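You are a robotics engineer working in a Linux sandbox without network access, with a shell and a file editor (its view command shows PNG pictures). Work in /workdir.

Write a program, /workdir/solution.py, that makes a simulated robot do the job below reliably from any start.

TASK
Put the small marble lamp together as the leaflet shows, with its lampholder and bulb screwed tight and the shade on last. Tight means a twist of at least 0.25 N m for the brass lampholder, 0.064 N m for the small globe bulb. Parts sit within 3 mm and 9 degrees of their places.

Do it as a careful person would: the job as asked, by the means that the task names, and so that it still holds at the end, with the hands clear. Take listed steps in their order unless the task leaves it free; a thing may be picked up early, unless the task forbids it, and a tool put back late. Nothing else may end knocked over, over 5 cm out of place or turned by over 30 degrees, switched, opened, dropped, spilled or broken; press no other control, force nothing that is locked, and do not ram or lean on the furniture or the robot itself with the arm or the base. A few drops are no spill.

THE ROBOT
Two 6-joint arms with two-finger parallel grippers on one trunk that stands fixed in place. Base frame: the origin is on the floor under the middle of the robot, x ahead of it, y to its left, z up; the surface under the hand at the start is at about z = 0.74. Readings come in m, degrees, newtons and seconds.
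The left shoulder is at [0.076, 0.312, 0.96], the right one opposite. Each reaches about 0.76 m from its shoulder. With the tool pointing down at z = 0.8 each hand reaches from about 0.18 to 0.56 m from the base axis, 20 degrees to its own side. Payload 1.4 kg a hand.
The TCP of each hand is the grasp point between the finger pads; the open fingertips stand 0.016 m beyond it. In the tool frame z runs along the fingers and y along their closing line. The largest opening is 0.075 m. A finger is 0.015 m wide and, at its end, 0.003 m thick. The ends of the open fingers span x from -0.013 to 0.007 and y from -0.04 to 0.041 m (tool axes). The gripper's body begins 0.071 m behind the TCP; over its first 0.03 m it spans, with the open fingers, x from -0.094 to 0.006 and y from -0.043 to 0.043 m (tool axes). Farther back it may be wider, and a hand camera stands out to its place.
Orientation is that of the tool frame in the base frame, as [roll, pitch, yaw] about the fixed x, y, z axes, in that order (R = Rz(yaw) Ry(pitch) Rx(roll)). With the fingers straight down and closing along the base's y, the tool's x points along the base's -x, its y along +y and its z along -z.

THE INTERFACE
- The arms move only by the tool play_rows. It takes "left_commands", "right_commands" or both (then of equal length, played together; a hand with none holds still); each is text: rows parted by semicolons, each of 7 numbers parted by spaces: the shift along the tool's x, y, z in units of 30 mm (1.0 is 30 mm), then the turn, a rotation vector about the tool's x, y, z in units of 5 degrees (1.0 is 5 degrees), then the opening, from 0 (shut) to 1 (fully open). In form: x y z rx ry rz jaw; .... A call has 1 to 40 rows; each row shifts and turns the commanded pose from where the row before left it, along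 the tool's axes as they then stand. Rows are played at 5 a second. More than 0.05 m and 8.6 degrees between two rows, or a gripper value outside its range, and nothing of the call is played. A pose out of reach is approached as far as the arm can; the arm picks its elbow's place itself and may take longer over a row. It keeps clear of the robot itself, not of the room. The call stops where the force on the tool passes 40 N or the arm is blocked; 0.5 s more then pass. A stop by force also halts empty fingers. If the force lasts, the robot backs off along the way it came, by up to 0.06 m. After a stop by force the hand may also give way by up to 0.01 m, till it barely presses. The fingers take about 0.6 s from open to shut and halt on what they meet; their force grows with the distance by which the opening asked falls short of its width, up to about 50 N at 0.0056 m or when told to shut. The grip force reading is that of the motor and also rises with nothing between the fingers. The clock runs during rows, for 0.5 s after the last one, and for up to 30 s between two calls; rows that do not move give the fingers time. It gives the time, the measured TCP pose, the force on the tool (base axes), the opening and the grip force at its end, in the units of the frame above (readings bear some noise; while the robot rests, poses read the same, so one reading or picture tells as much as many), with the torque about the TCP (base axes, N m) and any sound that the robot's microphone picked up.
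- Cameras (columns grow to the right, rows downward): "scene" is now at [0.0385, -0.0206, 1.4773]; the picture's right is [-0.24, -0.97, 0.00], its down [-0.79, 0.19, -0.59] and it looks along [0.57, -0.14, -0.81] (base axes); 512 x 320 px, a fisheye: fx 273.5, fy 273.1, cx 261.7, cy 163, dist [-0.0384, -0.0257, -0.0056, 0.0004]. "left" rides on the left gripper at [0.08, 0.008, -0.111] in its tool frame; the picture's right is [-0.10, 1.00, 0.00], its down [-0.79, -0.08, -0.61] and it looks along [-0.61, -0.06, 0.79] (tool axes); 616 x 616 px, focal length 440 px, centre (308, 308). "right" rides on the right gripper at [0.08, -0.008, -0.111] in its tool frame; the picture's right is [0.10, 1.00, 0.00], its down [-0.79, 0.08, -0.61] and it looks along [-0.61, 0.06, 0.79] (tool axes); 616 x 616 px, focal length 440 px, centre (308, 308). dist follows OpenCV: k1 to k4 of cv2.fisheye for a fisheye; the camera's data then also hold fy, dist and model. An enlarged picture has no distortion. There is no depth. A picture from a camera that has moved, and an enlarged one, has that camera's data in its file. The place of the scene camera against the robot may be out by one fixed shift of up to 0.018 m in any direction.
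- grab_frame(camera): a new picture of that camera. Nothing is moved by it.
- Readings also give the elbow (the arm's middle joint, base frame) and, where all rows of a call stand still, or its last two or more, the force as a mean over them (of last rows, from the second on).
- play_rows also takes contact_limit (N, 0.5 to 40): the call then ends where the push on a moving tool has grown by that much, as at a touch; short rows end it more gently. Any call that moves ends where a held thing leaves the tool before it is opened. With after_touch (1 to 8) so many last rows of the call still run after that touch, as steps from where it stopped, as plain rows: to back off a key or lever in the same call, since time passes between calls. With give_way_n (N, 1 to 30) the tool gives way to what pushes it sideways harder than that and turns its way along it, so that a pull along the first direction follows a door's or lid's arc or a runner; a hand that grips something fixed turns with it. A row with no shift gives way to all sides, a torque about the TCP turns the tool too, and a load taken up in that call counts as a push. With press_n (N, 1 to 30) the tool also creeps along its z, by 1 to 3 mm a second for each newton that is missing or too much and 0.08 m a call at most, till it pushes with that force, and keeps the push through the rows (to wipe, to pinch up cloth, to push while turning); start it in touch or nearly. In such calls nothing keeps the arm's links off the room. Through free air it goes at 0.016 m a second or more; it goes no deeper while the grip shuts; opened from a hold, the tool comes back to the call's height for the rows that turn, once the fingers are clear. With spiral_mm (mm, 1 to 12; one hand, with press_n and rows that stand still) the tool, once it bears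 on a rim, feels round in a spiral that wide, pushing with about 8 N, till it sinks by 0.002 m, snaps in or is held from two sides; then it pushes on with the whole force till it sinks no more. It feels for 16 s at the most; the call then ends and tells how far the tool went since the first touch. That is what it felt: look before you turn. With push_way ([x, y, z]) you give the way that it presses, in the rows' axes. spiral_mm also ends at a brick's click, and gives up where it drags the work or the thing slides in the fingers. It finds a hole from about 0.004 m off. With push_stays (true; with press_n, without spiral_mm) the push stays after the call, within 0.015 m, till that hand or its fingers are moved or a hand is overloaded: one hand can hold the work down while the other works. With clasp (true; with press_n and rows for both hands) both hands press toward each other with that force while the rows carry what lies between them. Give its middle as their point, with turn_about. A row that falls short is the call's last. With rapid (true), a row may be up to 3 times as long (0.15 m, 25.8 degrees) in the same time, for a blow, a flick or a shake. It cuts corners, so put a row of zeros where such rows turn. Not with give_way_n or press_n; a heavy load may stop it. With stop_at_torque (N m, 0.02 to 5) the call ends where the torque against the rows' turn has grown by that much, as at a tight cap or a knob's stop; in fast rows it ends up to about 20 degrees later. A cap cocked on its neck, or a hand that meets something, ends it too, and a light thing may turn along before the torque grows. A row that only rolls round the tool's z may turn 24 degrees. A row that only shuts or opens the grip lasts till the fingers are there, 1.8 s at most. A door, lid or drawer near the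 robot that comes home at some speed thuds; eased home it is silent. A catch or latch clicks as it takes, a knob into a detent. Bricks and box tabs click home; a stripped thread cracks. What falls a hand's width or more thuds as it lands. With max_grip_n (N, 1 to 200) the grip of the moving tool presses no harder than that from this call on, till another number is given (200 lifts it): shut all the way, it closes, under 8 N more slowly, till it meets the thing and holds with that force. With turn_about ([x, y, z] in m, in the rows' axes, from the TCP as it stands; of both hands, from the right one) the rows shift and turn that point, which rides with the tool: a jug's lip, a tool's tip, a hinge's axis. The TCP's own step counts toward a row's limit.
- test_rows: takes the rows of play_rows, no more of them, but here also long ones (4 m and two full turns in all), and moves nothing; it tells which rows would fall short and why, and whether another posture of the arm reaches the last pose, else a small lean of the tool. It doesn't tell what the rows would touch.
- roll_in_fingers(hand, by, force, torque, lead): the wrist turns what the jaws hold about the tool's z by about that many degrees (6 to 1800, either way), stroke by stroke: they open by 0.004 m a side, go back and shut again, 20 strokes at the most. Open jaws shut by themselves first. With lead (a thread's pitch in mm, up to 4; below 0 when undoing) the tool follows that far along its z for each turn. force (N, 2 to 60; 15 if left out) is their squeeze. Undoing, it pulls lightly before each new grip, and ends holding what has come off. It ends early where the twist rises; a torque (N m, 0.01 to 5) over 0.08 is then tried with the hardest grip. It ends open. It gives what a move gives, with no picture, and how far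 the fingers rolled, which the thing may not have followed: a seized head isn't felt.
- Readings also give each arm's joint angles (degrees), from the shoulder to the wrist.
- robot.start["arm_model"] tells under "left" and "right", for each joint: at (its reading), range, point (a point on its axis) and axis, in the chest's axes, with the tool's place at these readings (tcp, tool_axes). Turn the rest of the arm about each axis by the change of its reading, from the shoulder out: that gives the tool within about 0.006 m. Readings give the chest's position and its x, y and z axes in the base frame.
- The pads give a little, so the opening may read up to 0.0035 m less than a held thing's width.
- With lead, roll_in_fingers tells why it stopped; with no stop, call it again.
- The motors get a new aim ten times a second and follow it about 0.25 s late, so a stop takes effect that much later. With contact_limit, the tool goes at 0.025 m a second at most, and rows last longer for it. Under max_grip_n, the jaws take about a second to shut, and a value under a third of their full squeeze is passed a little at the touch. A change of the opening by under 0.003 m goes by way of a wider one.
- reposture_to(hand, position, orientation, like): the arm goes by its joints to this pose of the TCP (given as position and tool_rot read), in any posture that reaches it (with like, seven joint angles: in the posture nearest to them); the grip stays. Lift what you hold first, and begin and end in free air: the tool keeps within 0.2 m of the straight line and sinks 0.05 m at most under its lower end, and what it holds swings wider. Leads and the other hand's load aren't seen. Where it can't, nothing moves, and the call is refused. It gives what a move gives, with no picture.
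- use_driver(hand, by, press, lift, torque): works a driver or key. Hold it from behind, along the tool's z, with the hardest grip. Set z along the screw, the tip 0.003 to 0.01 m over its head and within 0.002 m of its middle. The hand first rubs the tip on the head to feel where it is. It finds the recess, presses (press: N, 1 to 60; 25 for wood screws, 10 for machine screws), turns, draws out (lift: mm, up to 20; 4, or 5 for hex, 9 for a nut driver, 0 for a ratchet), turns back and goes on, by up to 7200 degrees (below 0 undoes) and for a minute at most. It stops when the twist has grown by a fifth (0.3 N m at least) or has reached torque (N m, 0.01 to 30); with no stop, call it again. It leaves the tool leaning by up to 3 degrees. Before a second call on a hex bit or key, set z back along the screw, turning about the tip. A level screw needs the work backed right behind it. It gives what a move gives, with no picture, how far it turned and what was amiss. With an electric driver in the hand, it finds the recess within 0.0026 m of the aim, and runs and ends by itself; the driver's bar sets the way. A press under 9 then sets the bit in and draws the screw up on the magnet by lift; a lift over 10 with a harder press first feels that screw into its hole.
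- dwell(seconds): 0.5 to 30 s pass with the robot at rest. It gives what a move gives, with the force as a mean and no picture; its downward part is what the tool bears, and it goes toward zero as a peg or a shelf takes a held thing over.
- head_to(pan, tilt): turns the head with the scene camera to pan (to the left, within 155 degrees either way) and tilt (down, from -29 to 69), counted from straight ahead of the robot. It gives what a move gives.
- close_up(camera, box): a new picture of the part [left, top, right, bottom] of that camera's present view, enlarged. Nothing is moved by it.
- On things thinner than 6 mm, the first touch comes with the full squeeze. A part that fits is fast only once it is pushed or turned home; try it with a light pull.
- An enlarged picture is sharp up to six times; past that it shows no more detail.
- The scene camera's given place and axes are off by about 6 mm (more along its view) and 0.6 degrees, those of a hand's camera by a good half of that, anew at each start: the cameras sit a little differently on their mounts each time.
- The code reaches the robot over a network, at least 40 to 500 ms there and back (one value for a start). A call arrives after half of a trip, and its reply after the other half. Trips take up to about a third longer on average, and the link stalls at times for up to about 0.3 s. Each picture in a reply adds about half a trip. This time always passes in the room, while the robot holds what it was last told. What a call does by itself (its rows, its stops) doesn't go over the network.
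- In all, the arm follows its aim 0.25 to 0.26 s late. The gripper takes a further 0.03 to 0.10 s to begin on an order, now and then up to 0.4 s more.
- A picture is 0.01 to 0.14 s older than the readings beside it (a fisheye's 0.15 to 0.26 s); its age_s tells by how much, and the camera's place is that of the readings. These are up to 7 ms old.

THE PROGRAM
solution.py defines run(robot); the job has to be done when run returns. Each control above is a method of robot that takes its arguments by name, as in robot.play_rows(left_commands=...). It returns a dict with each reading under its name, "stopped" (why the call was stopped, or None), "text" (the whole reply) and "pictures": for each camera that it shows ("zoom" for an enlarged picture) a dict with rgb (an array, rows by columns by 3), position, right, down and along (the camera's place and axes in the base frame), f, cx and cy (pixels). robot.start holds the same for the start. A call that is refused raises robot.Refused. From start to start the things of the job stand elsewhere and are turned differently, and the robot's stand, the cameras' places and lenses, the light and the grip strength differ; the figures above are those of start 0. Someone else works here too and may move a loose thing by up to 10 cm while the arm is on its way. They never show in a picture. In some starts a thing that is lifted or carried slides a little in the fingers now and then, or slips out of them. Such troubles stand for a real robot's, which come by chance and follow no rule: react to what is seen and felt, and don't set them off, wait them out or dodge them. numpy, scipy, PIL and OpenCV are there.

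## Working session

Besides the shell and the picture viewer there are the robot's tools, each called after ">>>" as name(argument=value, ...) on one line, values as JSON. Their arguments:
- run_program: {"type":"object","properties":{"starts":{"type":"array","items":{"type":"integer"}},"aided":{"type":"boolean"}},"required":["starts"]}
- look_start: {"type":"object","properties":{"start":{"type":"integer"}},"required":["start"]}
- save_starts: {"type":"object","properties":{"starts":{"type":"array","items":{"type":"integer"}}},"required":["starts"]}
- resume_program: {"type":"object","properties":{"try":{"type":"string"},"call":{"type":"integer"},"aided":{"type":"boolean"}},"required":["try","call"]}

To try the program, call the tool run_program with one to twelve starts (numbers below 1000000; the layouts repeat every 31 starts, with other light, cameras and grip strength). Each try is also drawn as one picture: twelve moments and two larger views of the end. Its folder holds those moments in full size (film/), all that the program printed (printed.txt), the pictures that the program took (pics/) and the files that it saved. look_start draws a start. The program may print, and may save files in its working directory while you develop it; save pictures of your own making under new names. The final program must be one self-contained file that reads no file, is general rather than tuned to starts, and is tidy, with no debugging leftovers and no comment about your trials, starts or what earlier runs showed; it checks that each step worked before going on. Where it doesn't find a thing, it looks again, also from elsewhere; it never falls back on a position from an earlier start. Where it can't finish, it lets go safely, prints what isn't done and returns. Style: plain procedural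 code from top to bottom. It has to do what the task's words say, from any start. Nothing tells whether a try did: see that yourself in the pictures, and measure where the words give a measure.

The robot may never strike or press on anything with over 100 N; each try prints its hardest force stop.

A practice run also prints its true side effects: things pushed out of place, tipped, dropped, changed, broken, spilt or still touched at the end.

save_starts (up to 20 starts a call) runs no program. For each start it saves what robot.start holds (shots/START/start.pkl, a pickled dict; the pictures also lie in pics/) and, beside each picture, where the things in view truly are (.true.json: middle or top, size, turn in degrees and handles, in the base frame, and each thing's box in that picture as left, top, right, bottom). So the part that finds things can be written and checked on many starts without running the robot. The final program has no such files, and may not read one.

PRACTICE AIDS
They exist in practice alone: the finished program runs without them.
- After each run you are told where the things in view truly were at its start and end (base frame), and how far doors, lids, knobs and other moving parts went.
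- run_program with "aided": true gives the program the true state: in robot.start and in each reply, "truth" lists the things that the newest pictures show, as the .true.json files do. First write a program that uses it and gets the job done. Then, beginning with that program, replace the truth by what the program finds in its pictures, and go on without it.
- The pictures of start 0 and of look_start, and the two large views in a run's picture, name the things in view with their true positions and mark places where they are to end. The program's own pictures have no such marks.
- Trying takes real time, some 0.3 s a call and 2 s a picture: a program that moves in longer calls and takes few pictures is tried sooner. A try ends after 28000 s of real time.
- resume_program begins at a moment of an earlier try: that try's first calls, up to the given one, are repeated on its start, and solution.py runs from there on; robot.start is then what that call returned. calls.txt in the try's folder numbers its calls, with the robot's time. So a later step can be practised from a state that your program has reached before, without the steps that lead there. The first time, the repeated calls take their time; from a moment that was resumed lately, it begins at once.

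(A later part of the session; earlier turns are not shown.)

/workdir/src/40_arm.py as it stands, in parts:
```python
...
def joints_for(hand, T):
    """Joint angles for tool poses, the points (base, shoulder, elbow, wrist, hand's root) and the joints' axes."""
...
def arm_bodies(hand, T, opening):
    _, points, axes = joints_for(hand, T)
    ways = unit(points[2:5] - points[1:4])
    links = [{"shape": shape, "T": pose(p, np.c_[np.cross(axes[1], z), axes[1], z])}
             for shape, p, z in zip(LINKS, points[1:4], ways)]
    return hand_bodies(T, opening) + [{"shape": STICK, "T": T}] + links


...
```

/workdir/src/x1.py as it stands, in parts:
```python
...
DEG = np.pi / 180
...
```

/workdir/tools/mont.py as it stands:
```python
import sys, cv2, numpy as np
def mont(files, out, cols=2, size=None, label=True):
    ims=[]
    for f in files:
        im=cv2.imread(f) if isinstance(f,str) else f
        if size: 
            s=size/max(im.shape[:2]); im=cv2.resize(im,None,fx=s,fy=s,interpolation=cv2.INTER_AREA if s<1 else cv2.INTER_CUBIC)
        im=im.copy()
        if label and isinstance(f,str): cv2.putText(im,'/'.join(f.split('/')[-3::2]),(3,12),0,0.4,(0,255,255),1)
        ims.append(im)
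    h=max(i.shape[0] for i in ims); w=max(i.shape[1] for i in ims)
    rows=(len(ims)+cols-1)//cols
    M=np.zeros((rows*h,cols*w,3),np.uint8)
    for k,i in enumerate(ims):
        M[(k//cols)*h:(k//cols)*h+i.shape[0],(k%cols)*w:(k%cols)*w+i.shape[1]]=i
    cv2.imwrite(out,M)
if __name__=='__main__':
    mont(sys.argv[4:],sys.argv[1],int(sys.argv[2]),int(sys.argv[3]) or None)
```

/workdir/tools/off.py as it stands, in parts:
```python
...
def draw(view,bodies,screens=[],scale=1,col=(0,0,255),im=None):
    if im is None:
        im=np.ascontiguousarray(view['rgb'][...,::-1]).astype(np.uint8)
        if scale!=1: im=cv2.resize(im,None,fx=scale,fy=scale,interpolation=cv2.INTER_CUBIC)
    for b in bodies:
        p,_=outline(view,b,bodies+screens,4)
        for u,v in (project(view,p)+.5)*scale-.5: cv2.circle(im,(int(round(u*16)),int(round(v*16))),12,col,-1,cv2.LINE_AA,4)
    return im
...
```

```bash
cd /workdir; cat src/60_look.py src/70_plan.py
```

```text
# ---------------------------------------------------------------- looking

STANDING = firmness([1.5, 1.5, 0.2], [FLAT, FLAT, 1.5])
THREADED = firmness([0.5, 0.5, 3], [0.2, 0.2, 1.5])


def scene_view(w, box):
    picture = w["robot"].close_up(camera="scene", box=[int(edge) for edge in box])["pictures"]["zoom"]
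    view = make_view(picture, w["scene"])
    view["arms"] = [dict(body, T=inv(view["T"]) @ body["T"]) for hand in HANDS
                    for body in arm_bodies(hand, true_pose(w[hand]), w[hand]["opening"])]
    return view


def scene_close_up(w, point, radius):
    """An enlarged view of the scene camera round a point."""
    lens = w["lens"]
    x, y, z = apply(inv(w["scene"] @ camera_pose(lens)), point)
    angle = np.arctan2(np.hypot(x, y), z)
    angle *= 1 + sum(k * angle ** (2 * n + 2) for n, k in enumerate(lens["dist"]))
    half = np.clip(lens["f"] * radius / np.linalg.norm([x, y, z]), 42, 155)
    middle = [lens["cx"], lens["cy"]] + lens["f"] * angle * unit(np.array([x, y]))
    middle = middle.clip(half, np.array(lens["rgb"].shape[1::-1]) - half)
    return scene_view(w, [*(middle - half), *(middle + half)])


def table_view(w):
    """A sharp view of the whole table."""
    w["lens"] = w["robot"].grab_frame(camera="scene")["pictures"]["scene"]
    return mosaic([scene_view(w, [left, top, left + 136, top + 136]) for left in (72, 190, 308) for top in (56, 136)])


def level_scene(w, view):
    """Correct the scene camera so that the things found stand upright on the table."""
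    ties = [(thing, None, thing["T"], firmness([50, 50, FLAT], [FLAT, FLAT, 3])) for thing in w["things"]]
    bodies = [thing for thing in w["things"] if thing["kind"] != "leaflet"]
    adjust([view], bodies, [], [(view, None, view["read"], firmness(12, 0.6))] + ties, view["T"][:3, 3], (6, 5, 4, 3, 2, 2, 1.5))
    w["scene"] = view["T"] @ inv(view["read"])


def things_of(w, kind):
    return [thing for thing in w["things"] if thing["kind"] == kind]


def missing(w, kind):
    """How many things of this kind should be on the table and aren't accounted for."""
    return (EXTRAS + ORDER[w["done"]:]).count(kind) - len(things_of(w, kind))


def find_all(w, view, colours, *kinds):
    """Find the missing things of these kinds, the surest first."""
    while any(missing(w, kind) for kind in kinds):
        found = [find(view, colours, kind, w["lamp"]["shape"] if kind == "foot" else SHAPES[kind], w["things"])
                 for kind in kinds if missing(w, kind)]
        thing = max(found, key=lambda entry: entry["likeness"])
        if thing["likeness"] < 0.25:
            return
        w["things"].append(thing)


def find_bands(w, view, colours):
    """Bands that lie on the tray's ridges."""
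    for tray in things_of(w, "tray"):
        for y in (-0.07, 0, 0.07):
            band = {"kind": "band", "shape": SHAPES["band"], "T": tray["T"] @ pose([0, y, 0.015])}
            lay_on(view, band, w["things"], [-2 * DEG, 0, 2 * DEG], 0.004)
            known = any(np.linalg.norm(middle_of(other) - middle_of(band)) < 0.02 for other in things_of(w, "band"))
            if missing(w, "band") and not known and coloured(view, band, [], colours) > 0.6:
                w["things"].append(band)


def in_place(view, thing, things, colours):
    others = [other for other in things if other is not thing and (other["kind"], thing["kind"]) != ("tray", "band")]
    share, count = support(view, thing, things)
    return coloured(view, thing, others, colours) > 0.45 and (share > 0.4 or count < 8)


def on_lamp(w, part):
    off = np.linalg.norm(part["T"][:2, 3] - w["lamp"]["T"][:2, 3])
    return off < 0.012 and 0.01 < height_of(part) < ENTRY[w["done"]] - 0.004


def find_on_lamp(w, view, colours):
    """The part of the present step, if it has been left at some height on the lamp."""
    step, kind = w["done"], ORDER[w["done"]]
    tries = [{"kind": kind, "shape": SHAPES[kind], "T": raised(w["lamp"]["T"], height)}
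             for height in np.arange(SEAT[step], ENTRY[step] - 0.004, MM)]
    part = max(tries, key=lambda thing: support(view, thing, w["things"])[0] * coloured(view, thing, [], colours))
    if support(view, part, w["things"])[0] > 0.55 and coloured(view, part, [], colours) > 0.6:
        w["things"].append(part)


def turn_by_marks(w, thing, marks_mm, turns):
    """Give the thing the one of these turns at which its brass marks stand out best from what lies beside them."""
    view, scores = scene_close_up(w, middle_of(thing), 0.1), []
    _, green, blue = np.moveaxis(np.log(cv2.GaussianBlur(view["rgb"], (0, 0), 1.5) + 4), 2, 0)
    for turn in turns:
        points = np.array([apply(thing["T"] @ upright([0, 0, 0], turn + beside * DEG), np.array(marks_mm) * MM)
                           for beside in (0, -16, 16)])
        seen = ~hidden(view["T"][:3, 3], points[0], w["things"]) & ~behind_arms(view, points[0])
        yellow = sample(green - blue, project(view, points))
        scores.append(((yellow[0] - yellow[1:].max(0)).clip(0, 0.6) - 0.1) @ seen - 0.01 * abs(turn))
    thing["T"] = thing["T"] @ upright([0, 0, 0], turns[np.argmax(scores)])


def see_spokes(w, shade, reach):
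    turn_by_marks(w, shade, SPOKES, np.arange(-reach, reach, 0.5) * DEG)
    for arm in (w[hand] for hand in HANDS if w[hand]["held"] is shade):
        arm["grip"] = inv(true_pose(arm)) @ shade["T"]


def survey(w):
    """Keep the things that still show where they were, and find the others."""
    view, first = table_view(w), not any(w[hand]["calibrated"] for hand in HANDS)
    table = table_colour(view)
    colours = colour_masks(view, table)
    held = [w[hand]["held"] for hand in HANDS if w[hand]["held"]]
    w["things"] = held + [thing for thing in things_but(w, *held) if in_place(view, thing, w["things"], colours)]
    for kind in ("leaflet", "foot"):
        find_all(w, view, colours, kind)
    if missing(w, "foot"):
        raise RuntimeError("the lamp's foot isn't in sight")
    w["lamp"] = things_of(w, "foot")[0]
    if w["tried"] and missing(w, ORDER[w["done"]]):
        find_on_lamp(w, view, colours)
    for kind in ("shade", "tray"):
        find_all(w, view, colours, kind)
    if first:
        level_scene(w, view)
    find_bands(w, view, colours)
    for kinds in (["holder", "ring", "band"], ["taper", "flared", "bulb"], ["green"]):
        find_all(w, view, colours, *kinds)
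    if first:
        level_scene(w, view)
    turn_by_marks(w, w["lamp"], DOT, np.arange(4) * 90 * DEG)
    for shade in things_of(w, "shade"):
        if not any(shade is part for part in held):
            see_spokes(w, shade, 60)


def mount_of(arm):
    return twisted(np.eye(4), arm["errors"][MOUNT], CAMERA)


def hand_picture(w, arm):
    return w["robot"].grab_frame(camera=arm["name"])["pictures"][arm["name"]]


def hand_view(arm, picture):
    tool = true_pose(arm)
    view = make_view(picture, tool @ mount_of(arm) @ inv(arm["read"]))
    view["arms"] = hand_bodies(inv(view["T"]) @ tool, arm["opening"])
    return view


def learn(arm, model, twist, after):
    """Update the arm's errors from the twist that a fit gave its camera, and the covariance it left."""
    before = model @ arm["doubt"] @ model.T
    gain = arm["doubt"] @ model.T @ np.linalg.inv(before)
    arm["errors"] = arm["errors"] + gain @ twist
    arm["doubt"] = arm["doubt"] - gain @ (before - after) @ gain.T


def see_fingers(arm, picture):
    """Learn the camera's place on the hand from where the fingers show."""
    view = hand_view(arm, picture)
    view["T"], view["arms"] = inv(true_pose(arm)) @ view["T"], []
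    start, fingers = view["T"], fingers_at(np.eye(4), arm["opening"], FINGER_LINES)
    points, ways = (np.concatenate(part) for part in zip(*[outline(view, finger, []) for finger in fingers]))
    doubt = arm["doubt"][MOUNT, MOUNT]
    shift = best_shift(view, points, ways, 12000 * np.sqrt(doubt[1, 1]))[1]
    view["T"] = start @ pose(np.r_[-shift * 0.13 / view["f"], 0])
    after = adjust([view], fingers, [], [(view, None, start, np.linalg.inv(doubt))], CAMERA, (8, 6, 4, 3, 2, 1.5))
    if min(support(view, finger, [])[0] for finger in fingers) > 0.6:
        learn(arm, np.eye(len(ERROR_SPREAD))[MOUNT], twist_between(start, view["T"], CAMERA), after)


def in_fingers(arm):
    """How a held part may lie against where it is taken to be."""
    pivot = PARTS[arm["held"]["kind"]]["pivot"]
    return firmness([3, 0.6, 3], [min(pivot, 1), pivot, min(pivot, 1)], true_pose(arm)[:3, :3])


def look(w, arm, focus, from_head=False, picture=None):
    """Fit the hand's camera, the thing in focus and any held part to new pictures.

    Returns whether they all showed as expected; only then is anything learnt.
    """
    held, about = arm["held"], true_pose(arm)[:3, 3]
    view = hand_view(arm, picture or hand_picture(w, arm))
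    start, model = view["T"], error_model(arm["name"], arm["read"], arm["load"], about)
    doubt = model @ arm["doubt"] @ model.T
    near = [thing for thing in w["things"] if thing is focus or thing is held or
            (thing["kind"] not in ("leaflet", "shade") and in_picture(view, project(view, middle_of(thing)), -60))]
    screens = [thing for thing in w["things"] if not any(thing is other for other in near)]
    views = [view] + ([scene_close_up(w, middle_of(held or focus) - UP * 0.03, 0.06 + width_of(held or focus) / 2)] if from_head else [])
    places = [v["T"] for v in views]
    swing = 3 * np.sqrt(np.trace(doubt[3:, 3:]) + np.trace(doubt[:3, :3]) / 0.2 ** 2)
    for coarse in (swing > 4 * DEG, swing <= 4 * DEG):
        copies = [dict(thing) for thing in near]
        checked = [copy for copy, thing in zip(copies, near) if thing is focus or thing is held]
        for v, T in zip(views, places):
            v["T"] = T
        ties = [(view, None, start, np.linalg.inv(doubt))] + [(v, None, v["T"], firmness(0.8, 0.15)) for v in views[1:]]
        for copy, thing in zip(copies, near):
            firm = (in_fingers(arm) if thing is held else 100 * STANDING if thing is w["lamp"] else
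                    THREADED if on_lamp(w, thing) else STANDING)
            ties.append((copy, view if thing is held else None, thing["T"], firm))
        if coarse:
            swing_camera(view, [copy for copy, thing in zip(copies, near) if thing is not held], screens, np.clip(swing, 3 * DEG, 12 * DEG))
            for copy, thing in zip(copies, near):
                if thing is held:
                    copy["T"] = view["T"] @ inv(start) @ thing["T"]
        after = adjust(views, copies, screens, ties, about, (12, 8, 6, 4, 3, 2, 1.5))
        if all(borne_out(views, copy, copies + screens) for copy in checked):
            learn(arm, model, twist_between(start, view["T"], about), after[:6, :6])
            for copy, thing in zip(copies, near):
                if thing is held or (thing is focus and thing is not w["lamp"]):
                    thing["T"] = copy["T"]
            if held:
                arm["grip"] = inv(true_pose(arm)) @ held["T"]
            return True
    return False


def borne_out(views, body, bodies):
    shares, counts = np.array([support(view, body, bodies) for view in views]).T
    return counts.sum() > 15 and shares @ counts / counts.sum() > 0.5


def calibrate(w, arm):
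    """Learn the arm's errors by looking at the lamp's foot from several sides."""
    hand, foot = arm["name"], w["lamp"]["T"][:3, 3]
    bearing, seen = stance_of(hand, w["lamp"]["T"])[0], 0
    for turn, slant, back, height, jaw in ((-30, 15, 0.15, 0.19, 0.07), (5, 25, 0.14, 0.17, 0.05), (40, 25, 0.13, 0.16, 0.065),
                                           (20, 45, 0.12, 0.14, 0.06)):
        heading = bearing - SIDE[hand] * turn * DEG
        goal = pose(foot + [-back * np.cos(heading), -back * np.sin(heading), height], tool_axes(heading, slant * DEG))
        if room(hand, [goal], hand_balls(FULL_OPENING), obstacles(w, arm))[0] > 0.025 and joint_room(hand, goal) > 6 * DEG:
            arm["jaw"] = jaw
            travel(w, arm, goal)
            picture = hand_picture(w, arm)
            see_fingers(arm, picture)
            if not look(w, arm, w["lamp"], picture=picture):
                break
            seen += 1
    if not seen:
        raise RuntimeError(f"the {hand} hand's camera doesn't show the lamp's foot")
    arm["calibrated"] = True


# ---------------------------------------------------------------- choosing grasps

SLANTS = np.arange(0, 76, 5) * DEG
NOTCH = 15 * DEG


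def like_turns(kind):
    """The turns about its axis that leave the part the same."""
    return np.arange(0, 360, PARTS[kind]["alike"]) * DEG


def grasps_for(kind):
    """Tool poses in the part's frame, by like turn and by way of gripping."""
    pad, spot = (np.array(PARTS[kind][key]) * MM for key in ("pad", "spot"))
    ways = [pose(spot * [1, side, 1] - R @ pad, R) for side in ((1, -1) if spot[1] else (1,))
            for R in (tool_axes(0, slant) for slant in SLANTS)]
    if kind == "shade":
        ways = [upright([0, 0, 0], k * NOTCH) @ way for k in range(8) for way in ways]
    return spun(ways, like_turns(kind))


def spun(poses, turns):
    return np.array([upright([0, 0, 0], turn) for turn in turns])[:, None] @ poses


def open_width(kind):
    return PARTS[kind]["width"] * MM + 0.022


def hover_height(kind):
    """How far above its grasp the hand stops to look."""
    return (PARTS[kind]["height"] - PARTS[kind]["spot"][2] + 30) * MM


def strain(arm, kind, tools, heights, bodies):
    """How awkward it is for the arm to go through these heights above each tool pose; infinite if it can't."""
    hand, balls = arm["name"], np.unique(np.r_[hand_balls(open_width(kind)), hand_balls(PARTS[kind]["width"] * MM)], axis=0)
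    poses = (np.array([pose(UP * height) for height in heights])[:, None, None] @ tools).reshape(-1, 4, 4)
    joints, bulky = joint_room(hand, poses), balls[:, 3] > 0.009
    cost, able = np.full(len(poses), np.inf), joints > 3 * DEG
    if able.any():
        gap, fingers = (room(hand, poses[able], some, bodies) for some in (balls[bulky], balls[~bulky]))
        cost[able] = np.where((gap > 4 * MM) & (fingers > 1 * MM),
                              3 * (1 - gap / 0.025).clip(0) ** 2 + 6 * (1 - joints[able] / (15 * DEG)).clip(0) ** 2, np.inf)
    return cost.reshape(len(heights), *tools.shape[:2]).max(0)


def picking_cost(w, arm, part, tools):
    bodies = things_but(w, part, w["lamp"] if on_lamp(w, part) else None)
    return strain(arm, part["kind"], tools, np.linspace(0, hover_height(part["kind"]), 3), bodies)


def drop_of(step, grasps):
    """How far above its seat the part must be let go, for the rod not to meet the palm."""
    tip = ((ROD_TOP - SEAT[step]) * UP - grasps[..., :3, 3]) * grasps[..., :3, 2]
    return ((tip.sum(-1) + 0.056) / grasps[..., 2, 2]).clip(0)


def placing_cost(w, arm, part, grasps):
    kind, step = part["kind"], w["done"]
    seat, bodies = raised(w["lamp"]["T"], SEAT[step]), things_but(w, part, w["lamp"])
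    tools = seat @ grasps
    cost = strain(arm, kind, tools, np.linspace(0, ENTRY[step] - SEAT[step] + 0.025, 4), bodies)
    if kind in THREADS:
        cost += strain(arm, kind, seat @ upright([0, 0, 0], -2 * NOTCH) @ grasps, [0], bodies)
    drop, slant = drop_of(step, grasps) / MM, np.arccos(-tools[..., 2, 2].clip(-1, 1)) / DEG
    hidden_from_head = tools[..., 1, 1] ** 2
    return np.where(drop > 15, np.inf, cost + drop / 8 + ((slant - 40) / 35) ** 2 + 1.5 * hidden_from_head)


def best_grasp(w, part, T):
    """The cheapest way to take the part from this pose: cost, arm and grasp.

    A grasp with which the part can't go on the lamp costs more, as it must be put down and taken anew.
    """
    grasps, choices = grasps_for(part["kind"]), []
    for arm in (w[hand] for hand in HANDS):
        onward = np.minimum(placing_cost(w, arm, part, grasps).min(0), RELAY_COST + 8 * (grasps[0, :, 2, 2] + 0.85) ** 2)
        tools = T @ grasps
        cost = picking_cost(w, arm, part, tools) + onward
        for hand, tool in w["tried"]:
            cost += 1.5 * (hand == arm["name"]) * (np.abs(tools - tool).max((2, 3)) < 0.2)
        choices.append((cost.min(), arm, grasps[np.unravel_index(cost.argmin(), cost.shape)]))
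    return min(choices, key=lambda entry: entry[0])


def best_yaw(w, arm):
    """How to turn the held part on the lamp; None if the arm can't put it there as it is held."""
    turns = like_turns(arm["held"]["kind"])
    cost = placing_cost(w, arm, arm["held"], spun([inv(arm["grip"])], turns))[:, 0]
    return turns[cost.argmin()] if cost.min() < RELAY_COST else None


def best_spot(w, arm):
    """A free place on the table for the held part, from which it is easy to take on."""
    part = arm["held"]
    places = table_grid(0.04)[3:11, 7:-6].reshape(-1, 3)
    gaps = clearance(places[:, None] + UP * [[0.01], [0.06]], np.full(2, 0.75 * width_of(part)), things_but(w, part))
    spots = np.array([[upright(place, yaw) for yaw in np.arange(24) * NOTCH] for place in places])
    cost = picking_cost(w, arm, part, spots @ inv(arm["grip"])) + np.where(gaps > 0.015, 2 - 40 * gaps, np.inf)[:, None]
    able = np.random.default_rng(0).permutation(np.argwhere(cost < cost.min() + 1.5))[:30]
    if not len(able):
        raise RuntimeError(f"there is no free place for the {part['kind']}")
    return min(((cost[i, j] + best_grasp(w, part, spots[i, j])[0] + abs(places[i, 1]), spots[i, j]) for i, j in able),
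               key=lambda entry: entry[0])[1]


def best_stroke(w, arm, yaw):
    """The first and the last yaw of a clockwise stroke that takes in the held part's present one."""
    part, yaws = arm["held"], yaw + np.arange(6, -7, -1) * NOTCH
    tools = raised(w["lamp"]["T"], SEAT[w["done"]]) @ spun([inv(arm["grip"])], yaws)
    cost = strain(arm, part["kind"], tools, [0, 0.01], things_but(w, part, w["lamp"]))[:, 0].clip(0, 9)
    _, first, last = min((cost[a:b + 1].max() + 0.6 * (a - b) - 0.01 * a, yaws[a], yaws[b])
                         for a in range(7) for b in range(max(a + 2, 6), a + 7))
    return first, last
```

```bash
cd /workdir; cat src/80_job.py src/90_debug.py; cat tools/build.sh tools/off.py tools/ed.py
```

```text
# ---------------------------------------------------------------- handling the parts

def holds(arm, kind):
    return abs(arm["opening"] / MM + 1.5 - PARTS[kind]["width"]) < 5 and arm["opening"] > 0.4 * MM


def check_hold(arm, kind):
    if not holds(arm, kind):
        raise RuntimeError(f"the {kind} isn't between the fingers")


def check_look(w, arm, focus, **options):
    if look(w, arm, focus, **options):
        return
    move(w, arm, [arm["aim"]])
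    if not look(w, arm, focus, **options):
        raise RuntimeError(f"the {focus['kind']}{' or the held part' if arm['held'] else ''} isn't where it should be")


def close_on(w, arm, part):
    set_jaw(w, arm, 0, max_grip_n=PARTS[part["kind"]]["force"])
    check_hold(arm, part["kind"])
    arm["held"] = part


def grip_pose(part, grasp):
    """The tool's pose for a grasp, with the fingertips kept off the table."""
    T = part["T"] @ grasp
    return raised(T, max(0, TABLE + 0.5 * MM - apply(T, np.array(TIP) * MM)[2]))


def take(w):
    """Grip the next part, and lift it unless it is on the lamp already. Returns the arm."""
    kind = ORDER[w["done"]]
    parts = [part for part in things_of(w, kind) if on_lamp(w, part)] or things_of(w, kind)
    if not parts:
        raise RuntimeError(f"the {kind} isn't in sight")
    cost, arm, grasp, part = min(((*best_grasp(w, part, part["T"]), part) for part in parts), key=lambda entry: entry[0])
    if np.isinf(cost):
        raise RuntimeError(f"no hand can take the {kind}")
    w["tried"].append((arm["name"], part["T"] @ grasp))
    park(w, w[OTHER[arm["name"]]])
    arm["jaw"] = open_width(kind)
    travel(w, arm, raised(grip_pose(part, grasp), hover_height(kind)))
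    check_look(w, arm, part)
    settle(w, arm, raised(grip_pose(part, grasp), hover_height(kind) - 0.015), 2 * MM)
    if lower(w, arm, raised(grip_pose(part, grasp), 3 * MM), 0.012, force=6) > 4 * MM:
        raise RuntimeError(f"the hand can't get down to the {kind}")
    check_look(w, arm, part)
    settle(w, arm, grip_pose(part, grasp))
    close_on(w, arm, part)
    arm["grip"], arm["load"], arm["aim"] = inv(true_pose(arm)) @ part["T"], PARTS[kind]["weight"], arm["read"]
    if not on_lamp(w, part):
        lift(w, arm, 0.04)
        check_hold(arm, kind)
    return arm


def put_down(w, arm):
    part, spot = arm["held"], best_spot(w, arm)
    travel(w, arm, raised(spot @ inv(arm["grip"]), 0.03))
    look(w, arm, part, from_head=True)
    settle(w, arm, raised(spot @ inv(arm["grip"]), 0.015), 2 * MM)
    lower(w, arm, raised(spot @ inv(arm["grip"]), -0.01), 0.004, guided=True, force=3.5)
    bear_down(w, arm, 0.3)
    let_go(w, arm, open_width(part["kind"]))
    part["T"] = upright([*part["T"][:2, 3], TABLE], yaw_of(part["T"]))
    lift(w, arm, hover_height(part["kind"]))


def tool_for(w, arm, yaw, height):
    """Where the tool must be for the held part to stand on the lamp's axis."""
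    return w["lamp"]["T"] @ upright(UP * height, yaw) @ inv(arm["grip"])


def line_up(w, arm, yaw):
    """Hold the part over the lamp, looking and correcting till a new look changes nothing."""
    entry = ENTRY[w["done"]]
    travel(w, arm, tool_for(w, arm, yaw, entry + 0.022))
    for count in range(4):
        check_hold(arm, arm["held"]["kind"])
        before = arm["held"]["T"]
        check_look(w, arm, w["lamp"], from_head=True)
        if arm["held"]["kind"] == "shade":
            see_spokes(w, arm["held"], 20)
        change = twist_between(before, arm["held"]["T"], before[:3, 3])
        settle(w, arm, tool_for(w, arm, yaw, entry + 0.007), 1.3 * MM)
        if count and np.linalg.norm(change[:3]) < 1.5 * MM and abs(change[5]) < 2 * DEG:
            return


def rub_round(w, arm, yaw, radius):
    """Keep the held part pressed on what it has caught on, and take it once round the lamp's axis with a wiggle."""
    middle = reading_for(arm, tool_for(w, arm, yaw, height_of(arm["held"])))
    middle[2, 3], about = arm["aim"][2, 3], arm["held"]["T"][:3, 3]
    angles = np.arange(13) * np.pi / 6
    move(w, arm, [twisted(middle, radius * np.array([np.cos(a), np.sin(a), 0, 0, 0, 12 * np.sin(2 * a)]), about)
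                  for a in angles] + [middle])


def slide_on(w, arm, yaw):
    """Lower the held part onto the lamp, as far as it goes without turning."""
    step, kind = w["done"], arm["held"]["kind"]
    rest = SEAT[step] + (THREADS[kind]["length"] if kind in THREADS else drop_of(step, inv(arm["grip"])))
    for height, stride, guided in ((ENTRY[step] - 0.008, 0.004, False), (ENTRY[step] - 0.03, 0.007, True),
                                   (rest + 0.006, 0.016, True), (0, 0.004, True)):
        goal, radii = tool_for(w, arm, yaw, max(height, rest - 1 * MM)), list(np.arange(2.5, 9, 0.7) * MM)
        while lower(w, arm, goal, stride, guided) > 4 * MM:
            if not radii:
                raise RuntimeError(f"the {kind} doesn't go down")
            rub_round(w, arm, yaw, radii.pop(0))


def grip_anew(w, arm, yaw, first, height):
    """Open the fingers, swing them back round the part to the start of a stroke, and close them."""
    part = arm["held"]
    let_go(w, arm, open_width(part["kind"]) - 0.004)
    move(w, arm, [reading_for(arm, tool_for(w, arm, turn, height)) for turn in [*np.linspace(yaw, first, 13), first]])
    for _ in range(3):
        settle(w, arm, tool_for(w, arm, first, height), 2.5 * MM)
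        set_jaw(w, arm, 0, max_grip_n=PARTS[part["kind"]]["force"])
        if holds(arm, part["kind"]):
            break
        let_go(w, arm, open_width(part["kind"]) - 0.004)
        arm["grip"] = arm["grip"] @ pose(-UP * 2.5 * MM)
        lift(w, arm, 2.5 * MM)
    check_hold(arm, part["kind"])
    arm["held"] = part


def screw_in(w, arm, yaw):
    """Turn the held part clockwise, notch by notch and stroke by stroke, till the twist says that it is tight."""
    part, seat = arm["held"], SEAT[w["done"]]
    thread, height = THREADS[part["kind"]], min(height_of(part), seat + THREADS[part["kind"]]["length"])
    first, last = best_stroke(w, arm, yaw)
    twists = [0.05] * 5
    while min(twists[-2:]) < min(np.median(twists), 0.2) + thread["tight"]:
        if height < seat - 1.5 * thread["pitch"]:
            raise RuntimeError(f"the {part['kind']} doesn't get tight")
        if yaw < last + 2 * DEG:
            grip_anew(w, arm, yaw, first, max(height, seat))
            yaw = first
        angle = min(yaw - last, NOTCH if twists[-1] < np.median(twists) + 0.09 else 3 * DEG)
        yaw, height, arm["load"] = yaw - angle, height - thread["pitch"] * angle / (2 * np.pi), -1.0
        move(w, arm, [reading_for(arm, tool_for(w, arm, yaw, max(height, seat)))])
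        twists.append(arm["twist"])


def leave(w, arm, yaw):
    """Let go of the part on the lamp, see where it sits, and take the hand away."""
    part = arm["held"]
    if part["kind"] not in THREADS:
        bear_down(w, arm, 0.5)
    let_go(w, arm, open_width(part["kind"]))
    part["T"] = w["lamp"]["T"] @ upright(UP * SEAT[w["done"]], yaw)
    rise_clear(w, arm)
    check_look(w, arm, part, from_head=True)
    if part["kind"] == "shade":
        park(w, arm)
        see_spokes(w, part, 20)


def rise_clear(w, arm):
    """Go straight up, till the hand and its load are above what stands near."""
    now = true_pose(arm)[:3, 3]
    tops = [top_of(thing) for thing in things_but(w, arm["held"]) if np.linalg.norm(thing["T"][:2, 3] - now[:2]) < 0.11]
    lowest = min(now[2] - 0.02, arm["held"]["T"][2, 3] if arm["held"] else np.inf)
    if lowest < max(tops + [TABLE + 0.02]) + 0.01:
        lift(w, arm, max(tops + [TABLE + 0.02]) + 0.015 - lowest)


def seated_part(w):
    """The part of the present step, if it has been seen in its place on the lamp."""
    for part in things_of(w, ORDER[w["done"]]):
        turn = wrap(yaw_of(inv(w["lamp"]["T"]) @ part["T"]), 120 * DEG) if part["kind"] == "shade" else 0
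        if on_lamp(w, part) and abs(height_of(part) - SEAT[w["done"]]) < 2.5 * MM and max(lean_of(part["T"]), abs(turn)) < 5 * DEG:
            return part
    return None


def fit_part(w):
    """Bring the next part from wherever it is to its place on the lamp."""
    kind, arm = ORDER[w["done"]], next((w[hand] for hand in HANDS if w[hand]["held"]), None)
    if arm or kind in THREADS or not seated_part(w):
        arm = arm or take(w)
        for _ in range(2):
            if best_yaw(w, arm) is None and not on_lamp(w, arm["held"]):
                put_down(w, arm)
                arm = take(w)
        if on_lamp(w, arm["held"]):
            yaw = yaw_of(inv(w["lamp"]["T"]) @ arm["held"]["T"])
            yaw -= wrap(yaw, PARTS[kind]["alike"] * DEG)
        else:
            yaw = best_yaw(w, arm)
            if yaw is None:
                raise RuntimeError(f"no hand can bring the {kind} to the lamp")
            line_up(w, arm, yaw)
        slide_on(w, arm, yaw)
        if kind in THREADS:
            screw_in(w, arm, yaw)
        leave(w, arm, yaw)
    part = seated_part(w)
    if not part:
        raise RuntimeError(f"the {kind} doesn't sit right")
    w["things"] = things_but(w, part)
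    w["lamp"]["shape"] = w["lamp"]["shape"] + lifted(part["shape"], SEAT[w["done"]])
    w["done"], w["tried"] = w["done"] + 1, []


# ---------------------------------------------------------------- the job

def back_off(w):
    """After a trouble: open the fingers unless they carry a part clear of the lamp, and take the arms away."""
    for arm in (w[hand] for hand in HANDS):
        part = arm["held"]
        if part and (on_lamp(w, part) or not holds(arm, part["kind"])):
            w["things"] = things_but(w, part)
            let_go(w, arm, open_width(part["kind"]))
        elif not part and arm["jaw"] == 0:
            let_go(w, arm, arm["opening"] + 0.022)
        rise_clear(w, arm)
    for hand in HANDS:
        park(w, w[hand])


def new_world(robot):
    w = {"robot": robot, "things": [], "scene": np.eye(4), "lamp": {"shape": SHAPES["foot"]}, "done": 0, "tried": []}
    for hand in HANDS:
        w[hand] = new_arm(hand, robot.start)
    robot.head_to(pan=0, tilt=60)
    return w


def assemble(w):
    """Go on with the lamp from wherever things stand."""
    back_off(w)
    survey(w)
    for hand in HANDS[::-1]:
        if not w[hand]["calibrated"]:
            park(w, w[OTHER[hand]])
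            calibrate(w, w[hand])
    while w["done"] < len(ORDER):
        fit_part(w)


def run(robot):
    w = new_world(robot)
    troubles = []
    while w["done"] < len(ORDER) and troubles.count(w["done"]) < 6:
        try:
            assemble(w)
        except (RuntimeError, robot.Refused) as trouble:
            print(f"Step {w['done'] + 1}: {trouble}.")
            troubles.append(w["done"])
    back_off(w)
    print("The lamp is put together." if w["done"] == len(ORDER) else f"Not fitted: {', '.join(ORDER[w['done']:])}.")


# ================================================================ practice only
import pickle, time, traceback, os, base64, zlib
np.set_printoptions(precision=4, suppress=True, linewidth=220)
DBG = {"n": 0, "calls": 0, "log": open("log.txt", "w"), "truth": {}, "w": None}
U6 = np.repeat([MM, DEG], 3)
KIND = {'tall marble taper': 'taper', 'brass band': 'band', 'green marble block': 'green', 'flared marble block': 'flared', 'small linen lampshade': 'shade', 'brass lampholder': 'holder', 'small globe bulb': 'bulb', 'marble lamp foot': 'foot'}
def log(*a):
    print(f"[{DBG['calls']}]", *a, file=DBG["log"], flush=True)
def fmt(T):
    return f"{(T[:3,3]/MM).round(1)} yaw {yaw_of(T)/DEG:.1f} lean {lean_of(T)/DEG:.1f}"
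def dbg_draw(view, bodies, screens=[]):
    im = np.ascontiguousarray(view['rgb'][..., ::-1]).astype(np.uint8)
    for b in bodies:
        p, _ = outline(view, b, bodies + screens, 5)
        for u, v in project(view, p): cv2.circle(im, (int(round(u * 16)), int(round(v * 16))), 12, (0, 0, 255), -1, cv2.LINE_AA, 4)
    return im
def dbg_save(name, ims):
    h = max(i.shape[0] for i in ims)
    cv2.imwrite(f"o{DBG['calls']:04d}_{name}.jpg", np.hstack([np.pad(i, ((0, h - i.shape[0]), (0, 0), (0, 0))) for i in ims]), [1, 88])
class Spy:
    def __init__(s, r): s.r = r; s.start = r.start; s.Refused = r.Refused
    def __getattr__(s, name):
        def f(**k):
            r = getattr(s.r, name)(**k); DBG["calls"] += 1; DBG["reply"] = r
            if r.get("truth") and r.get("pictures"): DBG["truth"] = r["truth"] + (DBG["truth"] if DBG.get("tcall") == DBG["calls"] - 1 else []); DBG["tcall"] = DBG["calls"]
            for t in r.get("truth") or [] if r.get("pictures") else []:
                old = DBG.setdefault("places", {}).setdefault(t["name"], [])
                if t["foot_top_z"][0] < 0.758 and not any(np.linalg.norm(np.array(t["centre"]) - c) < 0.004 for c in old):
                    if DBG["calls"] > 10 and old: log("   ** MOVED", t["name"], t["centre"], t["yaw"], t["tilt"])
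                    old.append(np.array(t["centre"]))
            if name not in ("grab_frame", "close_up", "test_rows"):
                DBG["move"] = r
                ex = ' | '.join(l for l in r['text'].split('\n') if not l.startswith(('left_', 'right_', 'time', 'chest', 'head', 'truth')) and 'joints allow' not in l)
                if ex or r["stopped"]: log("   !!", name, r["stopped"], ex[:400])
            return r
        return f
def hook(name):
    def deco(g):
        f = globals().get(name)
        if f: globals()[name] = lambda *a, **k: g(f, *a, **k)
    return deco
def truth_of(thing):
    ts = [t for t in DBG["truth"] if KIND.get(t["name"]) == thing["kind"]]
    if not ts: return ""
    t = min(ts, key=lambda t: np.linalg.norm(t["centre"] - middle_of(thing)))
    return f" TRUE {t['centre']} yaw {t['yaw']} tilt {t['tilt']} z {t['foot_top_z']} diff {((middle_of(thing) - t['centre']) / MM).round(1)}"
@hook("play")
def _(f, w, arm, commands, **k):
    out = f(w, arm, commands, **k); r = DBG["move"]; h = arm["name"]
    if arm["held"]: DBG.setdefault("twists", []).append(arm["twist"])
    log(f"     {h[0]} t{r['time']:.0f} n{len(commands)} true {(true_pose(arm)[:3,3]/MM).round(1)} yaw {yaw_of(true_pose(arm))/DEG:.1f} lag {(twist_between(arm['aim'], arm['read'], arm['read'][:3,3])/U6).round(1)} F {felt(arm)[:3].round(1)} T {felt(arm)[3:].round(2)} Tz {r[h+'_torque'][2]} o {arm['opening']/MM:.1f} g {r[h+'_finger_force']}", k or "")
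    return out
@hook("survey")
def _(f, w, *a, **k):
    t = time.process_time(); out = f(w, *a, **k)
    dbg_save("survey", [dbg_draw(DBG["table view"], w["things"])])
    log(f"survey cpu {time.process_time()-t:.1f}", (twist_between(np.eye(4), w["scene"], camera_pose(w["lens"])[:3, 3]) / U6).round(1))
    for th in w["things"]: log("  ", th["kind"], fmt(th["T"]), f"{th.get('likeness', 0):.2f}", truth_of(th))
    return out
@hook("route")
def _(f, w, arm, goal):
    t = time.process_time()
    try: return f(w, arm, goal)
    except RuntimeError: checkpoint(dict(w, goal=goal), "noway_" + arm["name"]); raise
    finally: DBG["route cpu"] = DBG.get("route cpu", 0) + time.process_time() - t
@hook("table_view")
def _(f, *a, **k):
    DBG["table view"] = f(*a, **k); return DBG["table view"]
@hook("adjust")
def _(f, views, bodies, screens, *a, **k):
    out = f(views, bodies, screens, *a, **k); DBG["fit"] = views, bodies, screens; return out
@hook("see_fingers")
def _(f, arm, picture):
    out = f(arm, picture); (v,), b, _s = DBG["fit"]
    dbg_save("fingers", [dbg_draw(v, b)]); log("fingers", [round(support(v, x, [])[0], 2) for x in b], (arm["errors"][MOUNT] / U6).round(1))
    return out
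@hook("look")
def _(f, w, arm, focus, *a, **k):
    T0 = true_pose(arm); g0 = arm.get("grip"); F0 = focus["T"]; t = time.process_time(); ok = f(w, arm, focus, *a, **k); t = time.process_time() - t
    views, copies, screens = DBG["fit"]
    dbg_save("look", [dbg_draw(v, copies, screens) for v in views])
    kinds = (focus["kind"], arm["held"] and arm["held"]["kind"])
    log("look", arm["name"], focus["kind"], ok, f"cpu {t:.1f}", [(c["kind"], *[f"{s:.2f}/{n}" for s, n in (support(v, c, copies + screens) for v in views)]) for c in copies if c["kind"] in kinds],
        "tool", (twist_between(T0, true_pose(arm), T0[:3, 3]) / U6).round(1), "focus", (twist_between(F0, focus["T"], F0[:3, 3]) / U6).round(1)[[0, 1, 2, 5]], truth_of(focus))
    if arm["held"]: log("    held", fmt(arm["held"]["T"]), "in hand", (twist_between(g0, arm["grip"], np.zeros(3)) / U6).round(1), "to lamp", (apply(inv(w["lamp"]["T"]), arm["held"]["T"][:3, 3]) / MM).round(1), truth_of(arm["held"]))
    return ok
@hook("see_spokes")
def _(f, w, shade, reach):
    y = yaw_of(shade["T"]); f(w, shade, reach); log("spokes", f"{y/DEG:.1f} -> {yaw_of(shade['T'])/DEG:.1f}", truth_of(shade))
@hook("fit_part")
def _(f, w):
    checkpoint(w, w["done"]); log("==== step", w["done"], ORDER[w["done"]])
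    return f(w)
@hook("assemble")
def _(f, w):
    try:
        if DBG.pop("resumed", 0):
            while w["done"] < len(ORDER): fit_part(w)
        else: f(w)
    except RuntimeError as e:
        log("TROUBLE", e, [fr.name for fr in traceback.extract_tb(e.__traceback__) if fr.name not in ("_", "<lambda>")]); checkpoint(w, "trouble"); raise
@hook("screw_in")
def _(f, w, arm, yaw):
    DBG["twists"] = []
    try: return f(w, arm, yaw)
    finally: log("screwed", len(DBG["twists"]), "median", np.median(DBG["twists"] or [0]), "last", DBG["twists"][-8:])
@hook("new_world")
def _(f, robot):
    if "STATE" in globals():
        w, DBG["calls"] = pickle.loads(zlib.decompress(base64.b64decode(STATE))); w["robot"] = robot; DBG["resumed"] = "trouble" not in STATE_NAME
        w.setdefault("tried", [])
        for h in HANDS: w[h].setdefault("stopped", False); w[h].setdefault("calibrated", True)
    else: w = f(robot)
    DBG["w"] = w
    return w
def checkpoint(w, name):
    pickle.dump(({k: v for k, v in w.items() if k not in ("robot", "last look")}, DBG["calls"]), open(f"state_{DBG['calls']}_{name}.pkl", "wb"))
@hook("run")
def _(f, robot):
    t = time.time()
    try: f(Spy(robot))
    except Exception:
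        log(traceback.format_exc()); print(traceback.format_exc()[-900:])
    log(f"real {time.time() - t:.0f} cpu {time.process_time():.0f} routes {DBG.get('route cpu', 0):.0f}")
#!/bin/bash
# build.sh [final | state.pkl] [extra.py]
cd /workdir
cat src/[1-8]*.py > solution.py
[ "$1" = final ] && exit
cat src/90_debug.py >> solution.py
for a in "$@"; do case $a in
*.pkl) python3 -c "import base64,zlib,sys;print('STATE=',repr(base64.b64encode(zlib.compress(open('$a','rb').read())).decode()))" >> solution.py; echo "STATE_NAME='$a'" >> solution.py;;
*.py) cat $a >> solution.py;;
esac; done
python3 -c "exec(open('solution.py').read().replace('open(\"log.txt\", \"w\")','None'))"
import json,glob,pickle,sys,os
import numpy as np, cv2
np.set_printoptions(precision=4,suppress=True,linewidth=200)
for _f in sorted(glob.glob('/workdir/src/[1-8]*.py')): exec(compile(open(_f).read(),_f,'exec'))
from mont import mont
def loadpic(path):
    path=path.replace('.png','')
    P=json.load(open(path+'.json'));P['rgb']=cv2.imread(path+'.png')[...,::-1]
    return P
KIND={'tall marble taper':'taper','brass band':'band','green marble block':'green','flared marble block':'flared','small linen lampshade':'shade','brass lampholder':'holder','small globe bulb':'bulb','marble lamp foot':'foot'}
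def truth_bodies(things):
    out={}
    for t in things:
        if t['name'] in KIND:
            k=KIND[t['name']]
            out[(k,tuple(t['centre']))]={'kind':k,'shape':SHAPES[k],'T':upright([*t['centre'][:2],t['foot_top_z'][0]],t['yaw']*DEG)}
    return list(out.values())
def draw(view,bodies,screens=[],scale=1,col=(0,0,255),im=None):
    if im is None:
        im=np.ascontiguousarray(view['rgb'][...,::-1]).astype(np.uint8)
        if scale!=1: im=cv2.resize(im,None,fx=scale,fy=scale,interpolation=cv2.INTER_CUBIC)
    for b in bodies:
        p,_=outline(view,b,bodies+screens,4)
        for u,v in (project(view,p)+.5)*scale-.5: cv2.circle(im,(int(round(u*16)),int(round(v*16))),12,col,-1,cv2.LINE_AA,4)
    return im
def survey_pics(run):
    """lists of (scene, 6 zooms, following zooms) for every survey of a run"""
    fs=sorted(glob.glob(f'/workdir/runs/{run}/pics/*.png'),key=lambda f:int(os.path.basename(f).split('_')[0]))
    return [fs[i:i+9] for i,f in enumerate(fs) if f.endswith('scene.png') and len(fs)>i+6 and all(g.endswith('zoom.png') for g in fs[i+1:i+7])]
def state(run,name):
    return pickle.load(open(glob.glob(f'/workdir/runs/{run}/state_{name}*.pkl')[0],'rb'))[0]
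U6=np.repeat([MM,DEG],3)
def sub(f,*pairs):
    f='/workdir/src/'+f;s=open(f).read()
    for a,b in zip(pairs[::2],pairs[1::2]):
        assert s.count(a)==1,(f,s.count(a),a)
        s=s.replace(a,b)
    open(f,'w').write(s)
def func(f,name,new):
    import re
    f='/workdir/src/'+f;s=open(f).read()
    m=re.search(r'^def '+name+r'\(.*?(?=^\S|\Z)',s,re.S|re.M) if 0 else re.search(r'^def '+name+r'\(.*\n(?:(?:[ \t].*)?\n)*',s,re.M)
    assert m,name
    s=s[:m.start()]+(new.strip('\n')+'\n\n\n' if new else '')+s[m.end():]
    open(f,'w').write(s.rstrip('\n')+'\n')
```

```bash
cd /workdir/tools; cat ../src/x7.py; cat > t10.py <<'E'
exec(open('off.py').read())
L=pickle.load(open('../runs/032_start6/arm.pkl','rb'))
for i,(v,T,o) in enumerate(L):
    v=dict(v,arms=[])
    im=draw(v,arm_bodies('left',T,o))
    cv2.imwrite(f'../v/arm{i}.png',im); print(im.shape,(joints_for('left',T)[0]/DEG).round(0))
E
python3 t10.py; python3 mont.py ../v/a.png 3 600 ../v/arm?.png
```

```text
def fit_part(w):
    arm = w["left"]; park(w, w["right"]); out = []
    for p, yaw, sl in (((0.36, 0.12, 0.86), -30, 10), ((0.36, 0.05, 0.86), -110, 50), ((0.30, 0.14, 0.88), 30, 40)):
        travel(w, arm, pose(p, tool_axes(yaw * DEG, sl * DEG)))
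        out.append((scene_close_up(w, joints_for("left", true_pose(arm))[1][4], 0.2), true_pose(arm), arm["opening"]))
    for p, yaw, sl in (((0.40, 0.27, 0.88), 0, 10), ((0.40, 0.2, 0.88), -90, 45)):
        travel(w, arm, pose(p, tool_axes(yaw * DEG, sl * DEG)))
        travel(w, w["right"], pose((0.42, -0.03, 1.02), tool_axes(90 * DEG, 62 * DEG)))
        out.append((hand_view(w["right"], hand_picture(w, w["right"])), true_pose(arm), arm["opening"]))
    pickle.dump(out, open("arm.pkl", "wb")); w["done"] = 10
(512, 512, 3) [-31.  22. 105.  43.   0.  -1.]
(512, 512, 3) [-25.  27. 106.  41. -49.  82.]
(512, 512, 3) [-48.   1. 130.  39.  39. -74.]
(616, 616, 3) [ -5.  18. 105.  46.   1.  -5.]
(616, 616, 3) [ -2.  19. 109.  49. -45.  87.]
```

View /workdir/v/a.png

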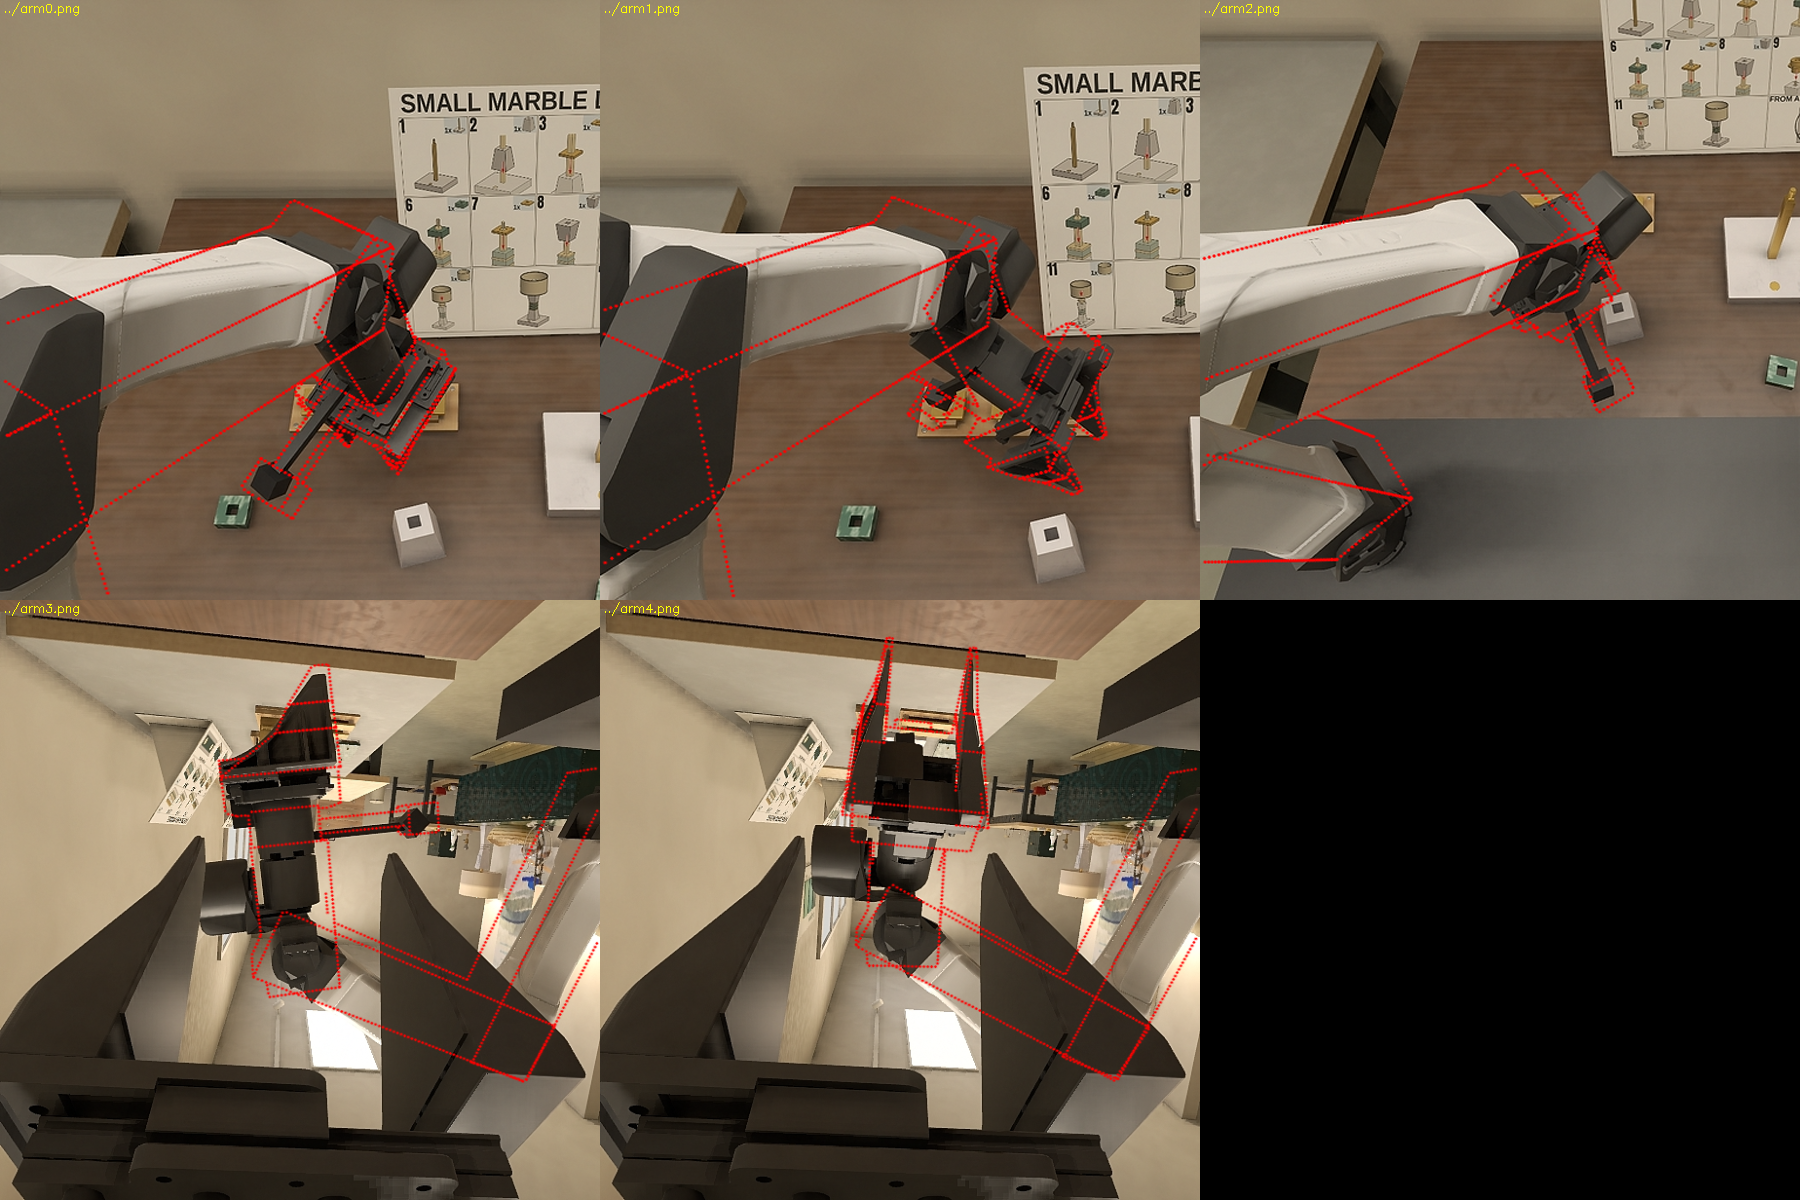

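```bash
cd /workdir/tools; cat > t11.py <<'E'
exec(open('off.py').read())
L=pickle.load(open('../runs/032_start6/arm.pkl','rb'))
v=L[2][0]
for u in (300,500):
    col=v['rgb'][340:375,u].astype(float); k=np.abs(np.diff(col[:,0]-col[:,2])).argmax()+340.5
    ray=v['T'][:3,:3]@np.r_[np.array([u,k])-v['c'],v['f']]; e=v['T'][:3,3]
    print(k,[ (e+ray*(z-e[2])/ray[2]).round(3) for z in (0.74,0.85,0.88,0.893)])
T=L[3][1]; a,p,ax=joints_for('left',T); print(p,ax)
E
python3 t11.py; ls ../runs | tail -20; ls ../shots | head -40
```

```text
355.5 [array([0.176, 0.159, 0.74 ]), array([0.155, 0.135, 0.85 ]), array([0.149, 0.128, 0.88 ]), array([0.147, 0.126, 0.893])]
355.5 [array([ 0.177, -0.14 ,  0.74 ]), array([ 0.155, -0.119,  0.85 ]), array([ 0.15 , -0.114,  0.88 ]), array([ 0.147, -0.111,  0.893])]
[[0.06   0.3    0.96  ]
 [0.0799 0.2983 0.96  ]
 [0.1627 0.2914 1.2106]
 [0.3991 0.2715 1.125 ]
 [0.4122 0.2704 1.0521]
 [0.4122 0.2704 1.0521]] [[ 0.      0.      1.    ]
 [ 0.0838  0.9965 -0.    ]
 [ 0.0838  0.9965 -0.    ]
 [ 0.0838  0.9965 -0.    ]
 [ 0.9806 -0.0824  0.1779]
 [ 0.1784 -0.0013 -0.984 ]]
025_start9
026_start9
027_start9
028_start9
029_start9
030_start4
030_start9
031_start0
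031_start1
031_start10
031_start11
031_start12
031_start14
031_start2
031_start3
031_start5
031_start6
031_start7
031_start8
032_start6
0
1
10
11
12
13
14
15
2
3
4
5
6
7
8
9
```

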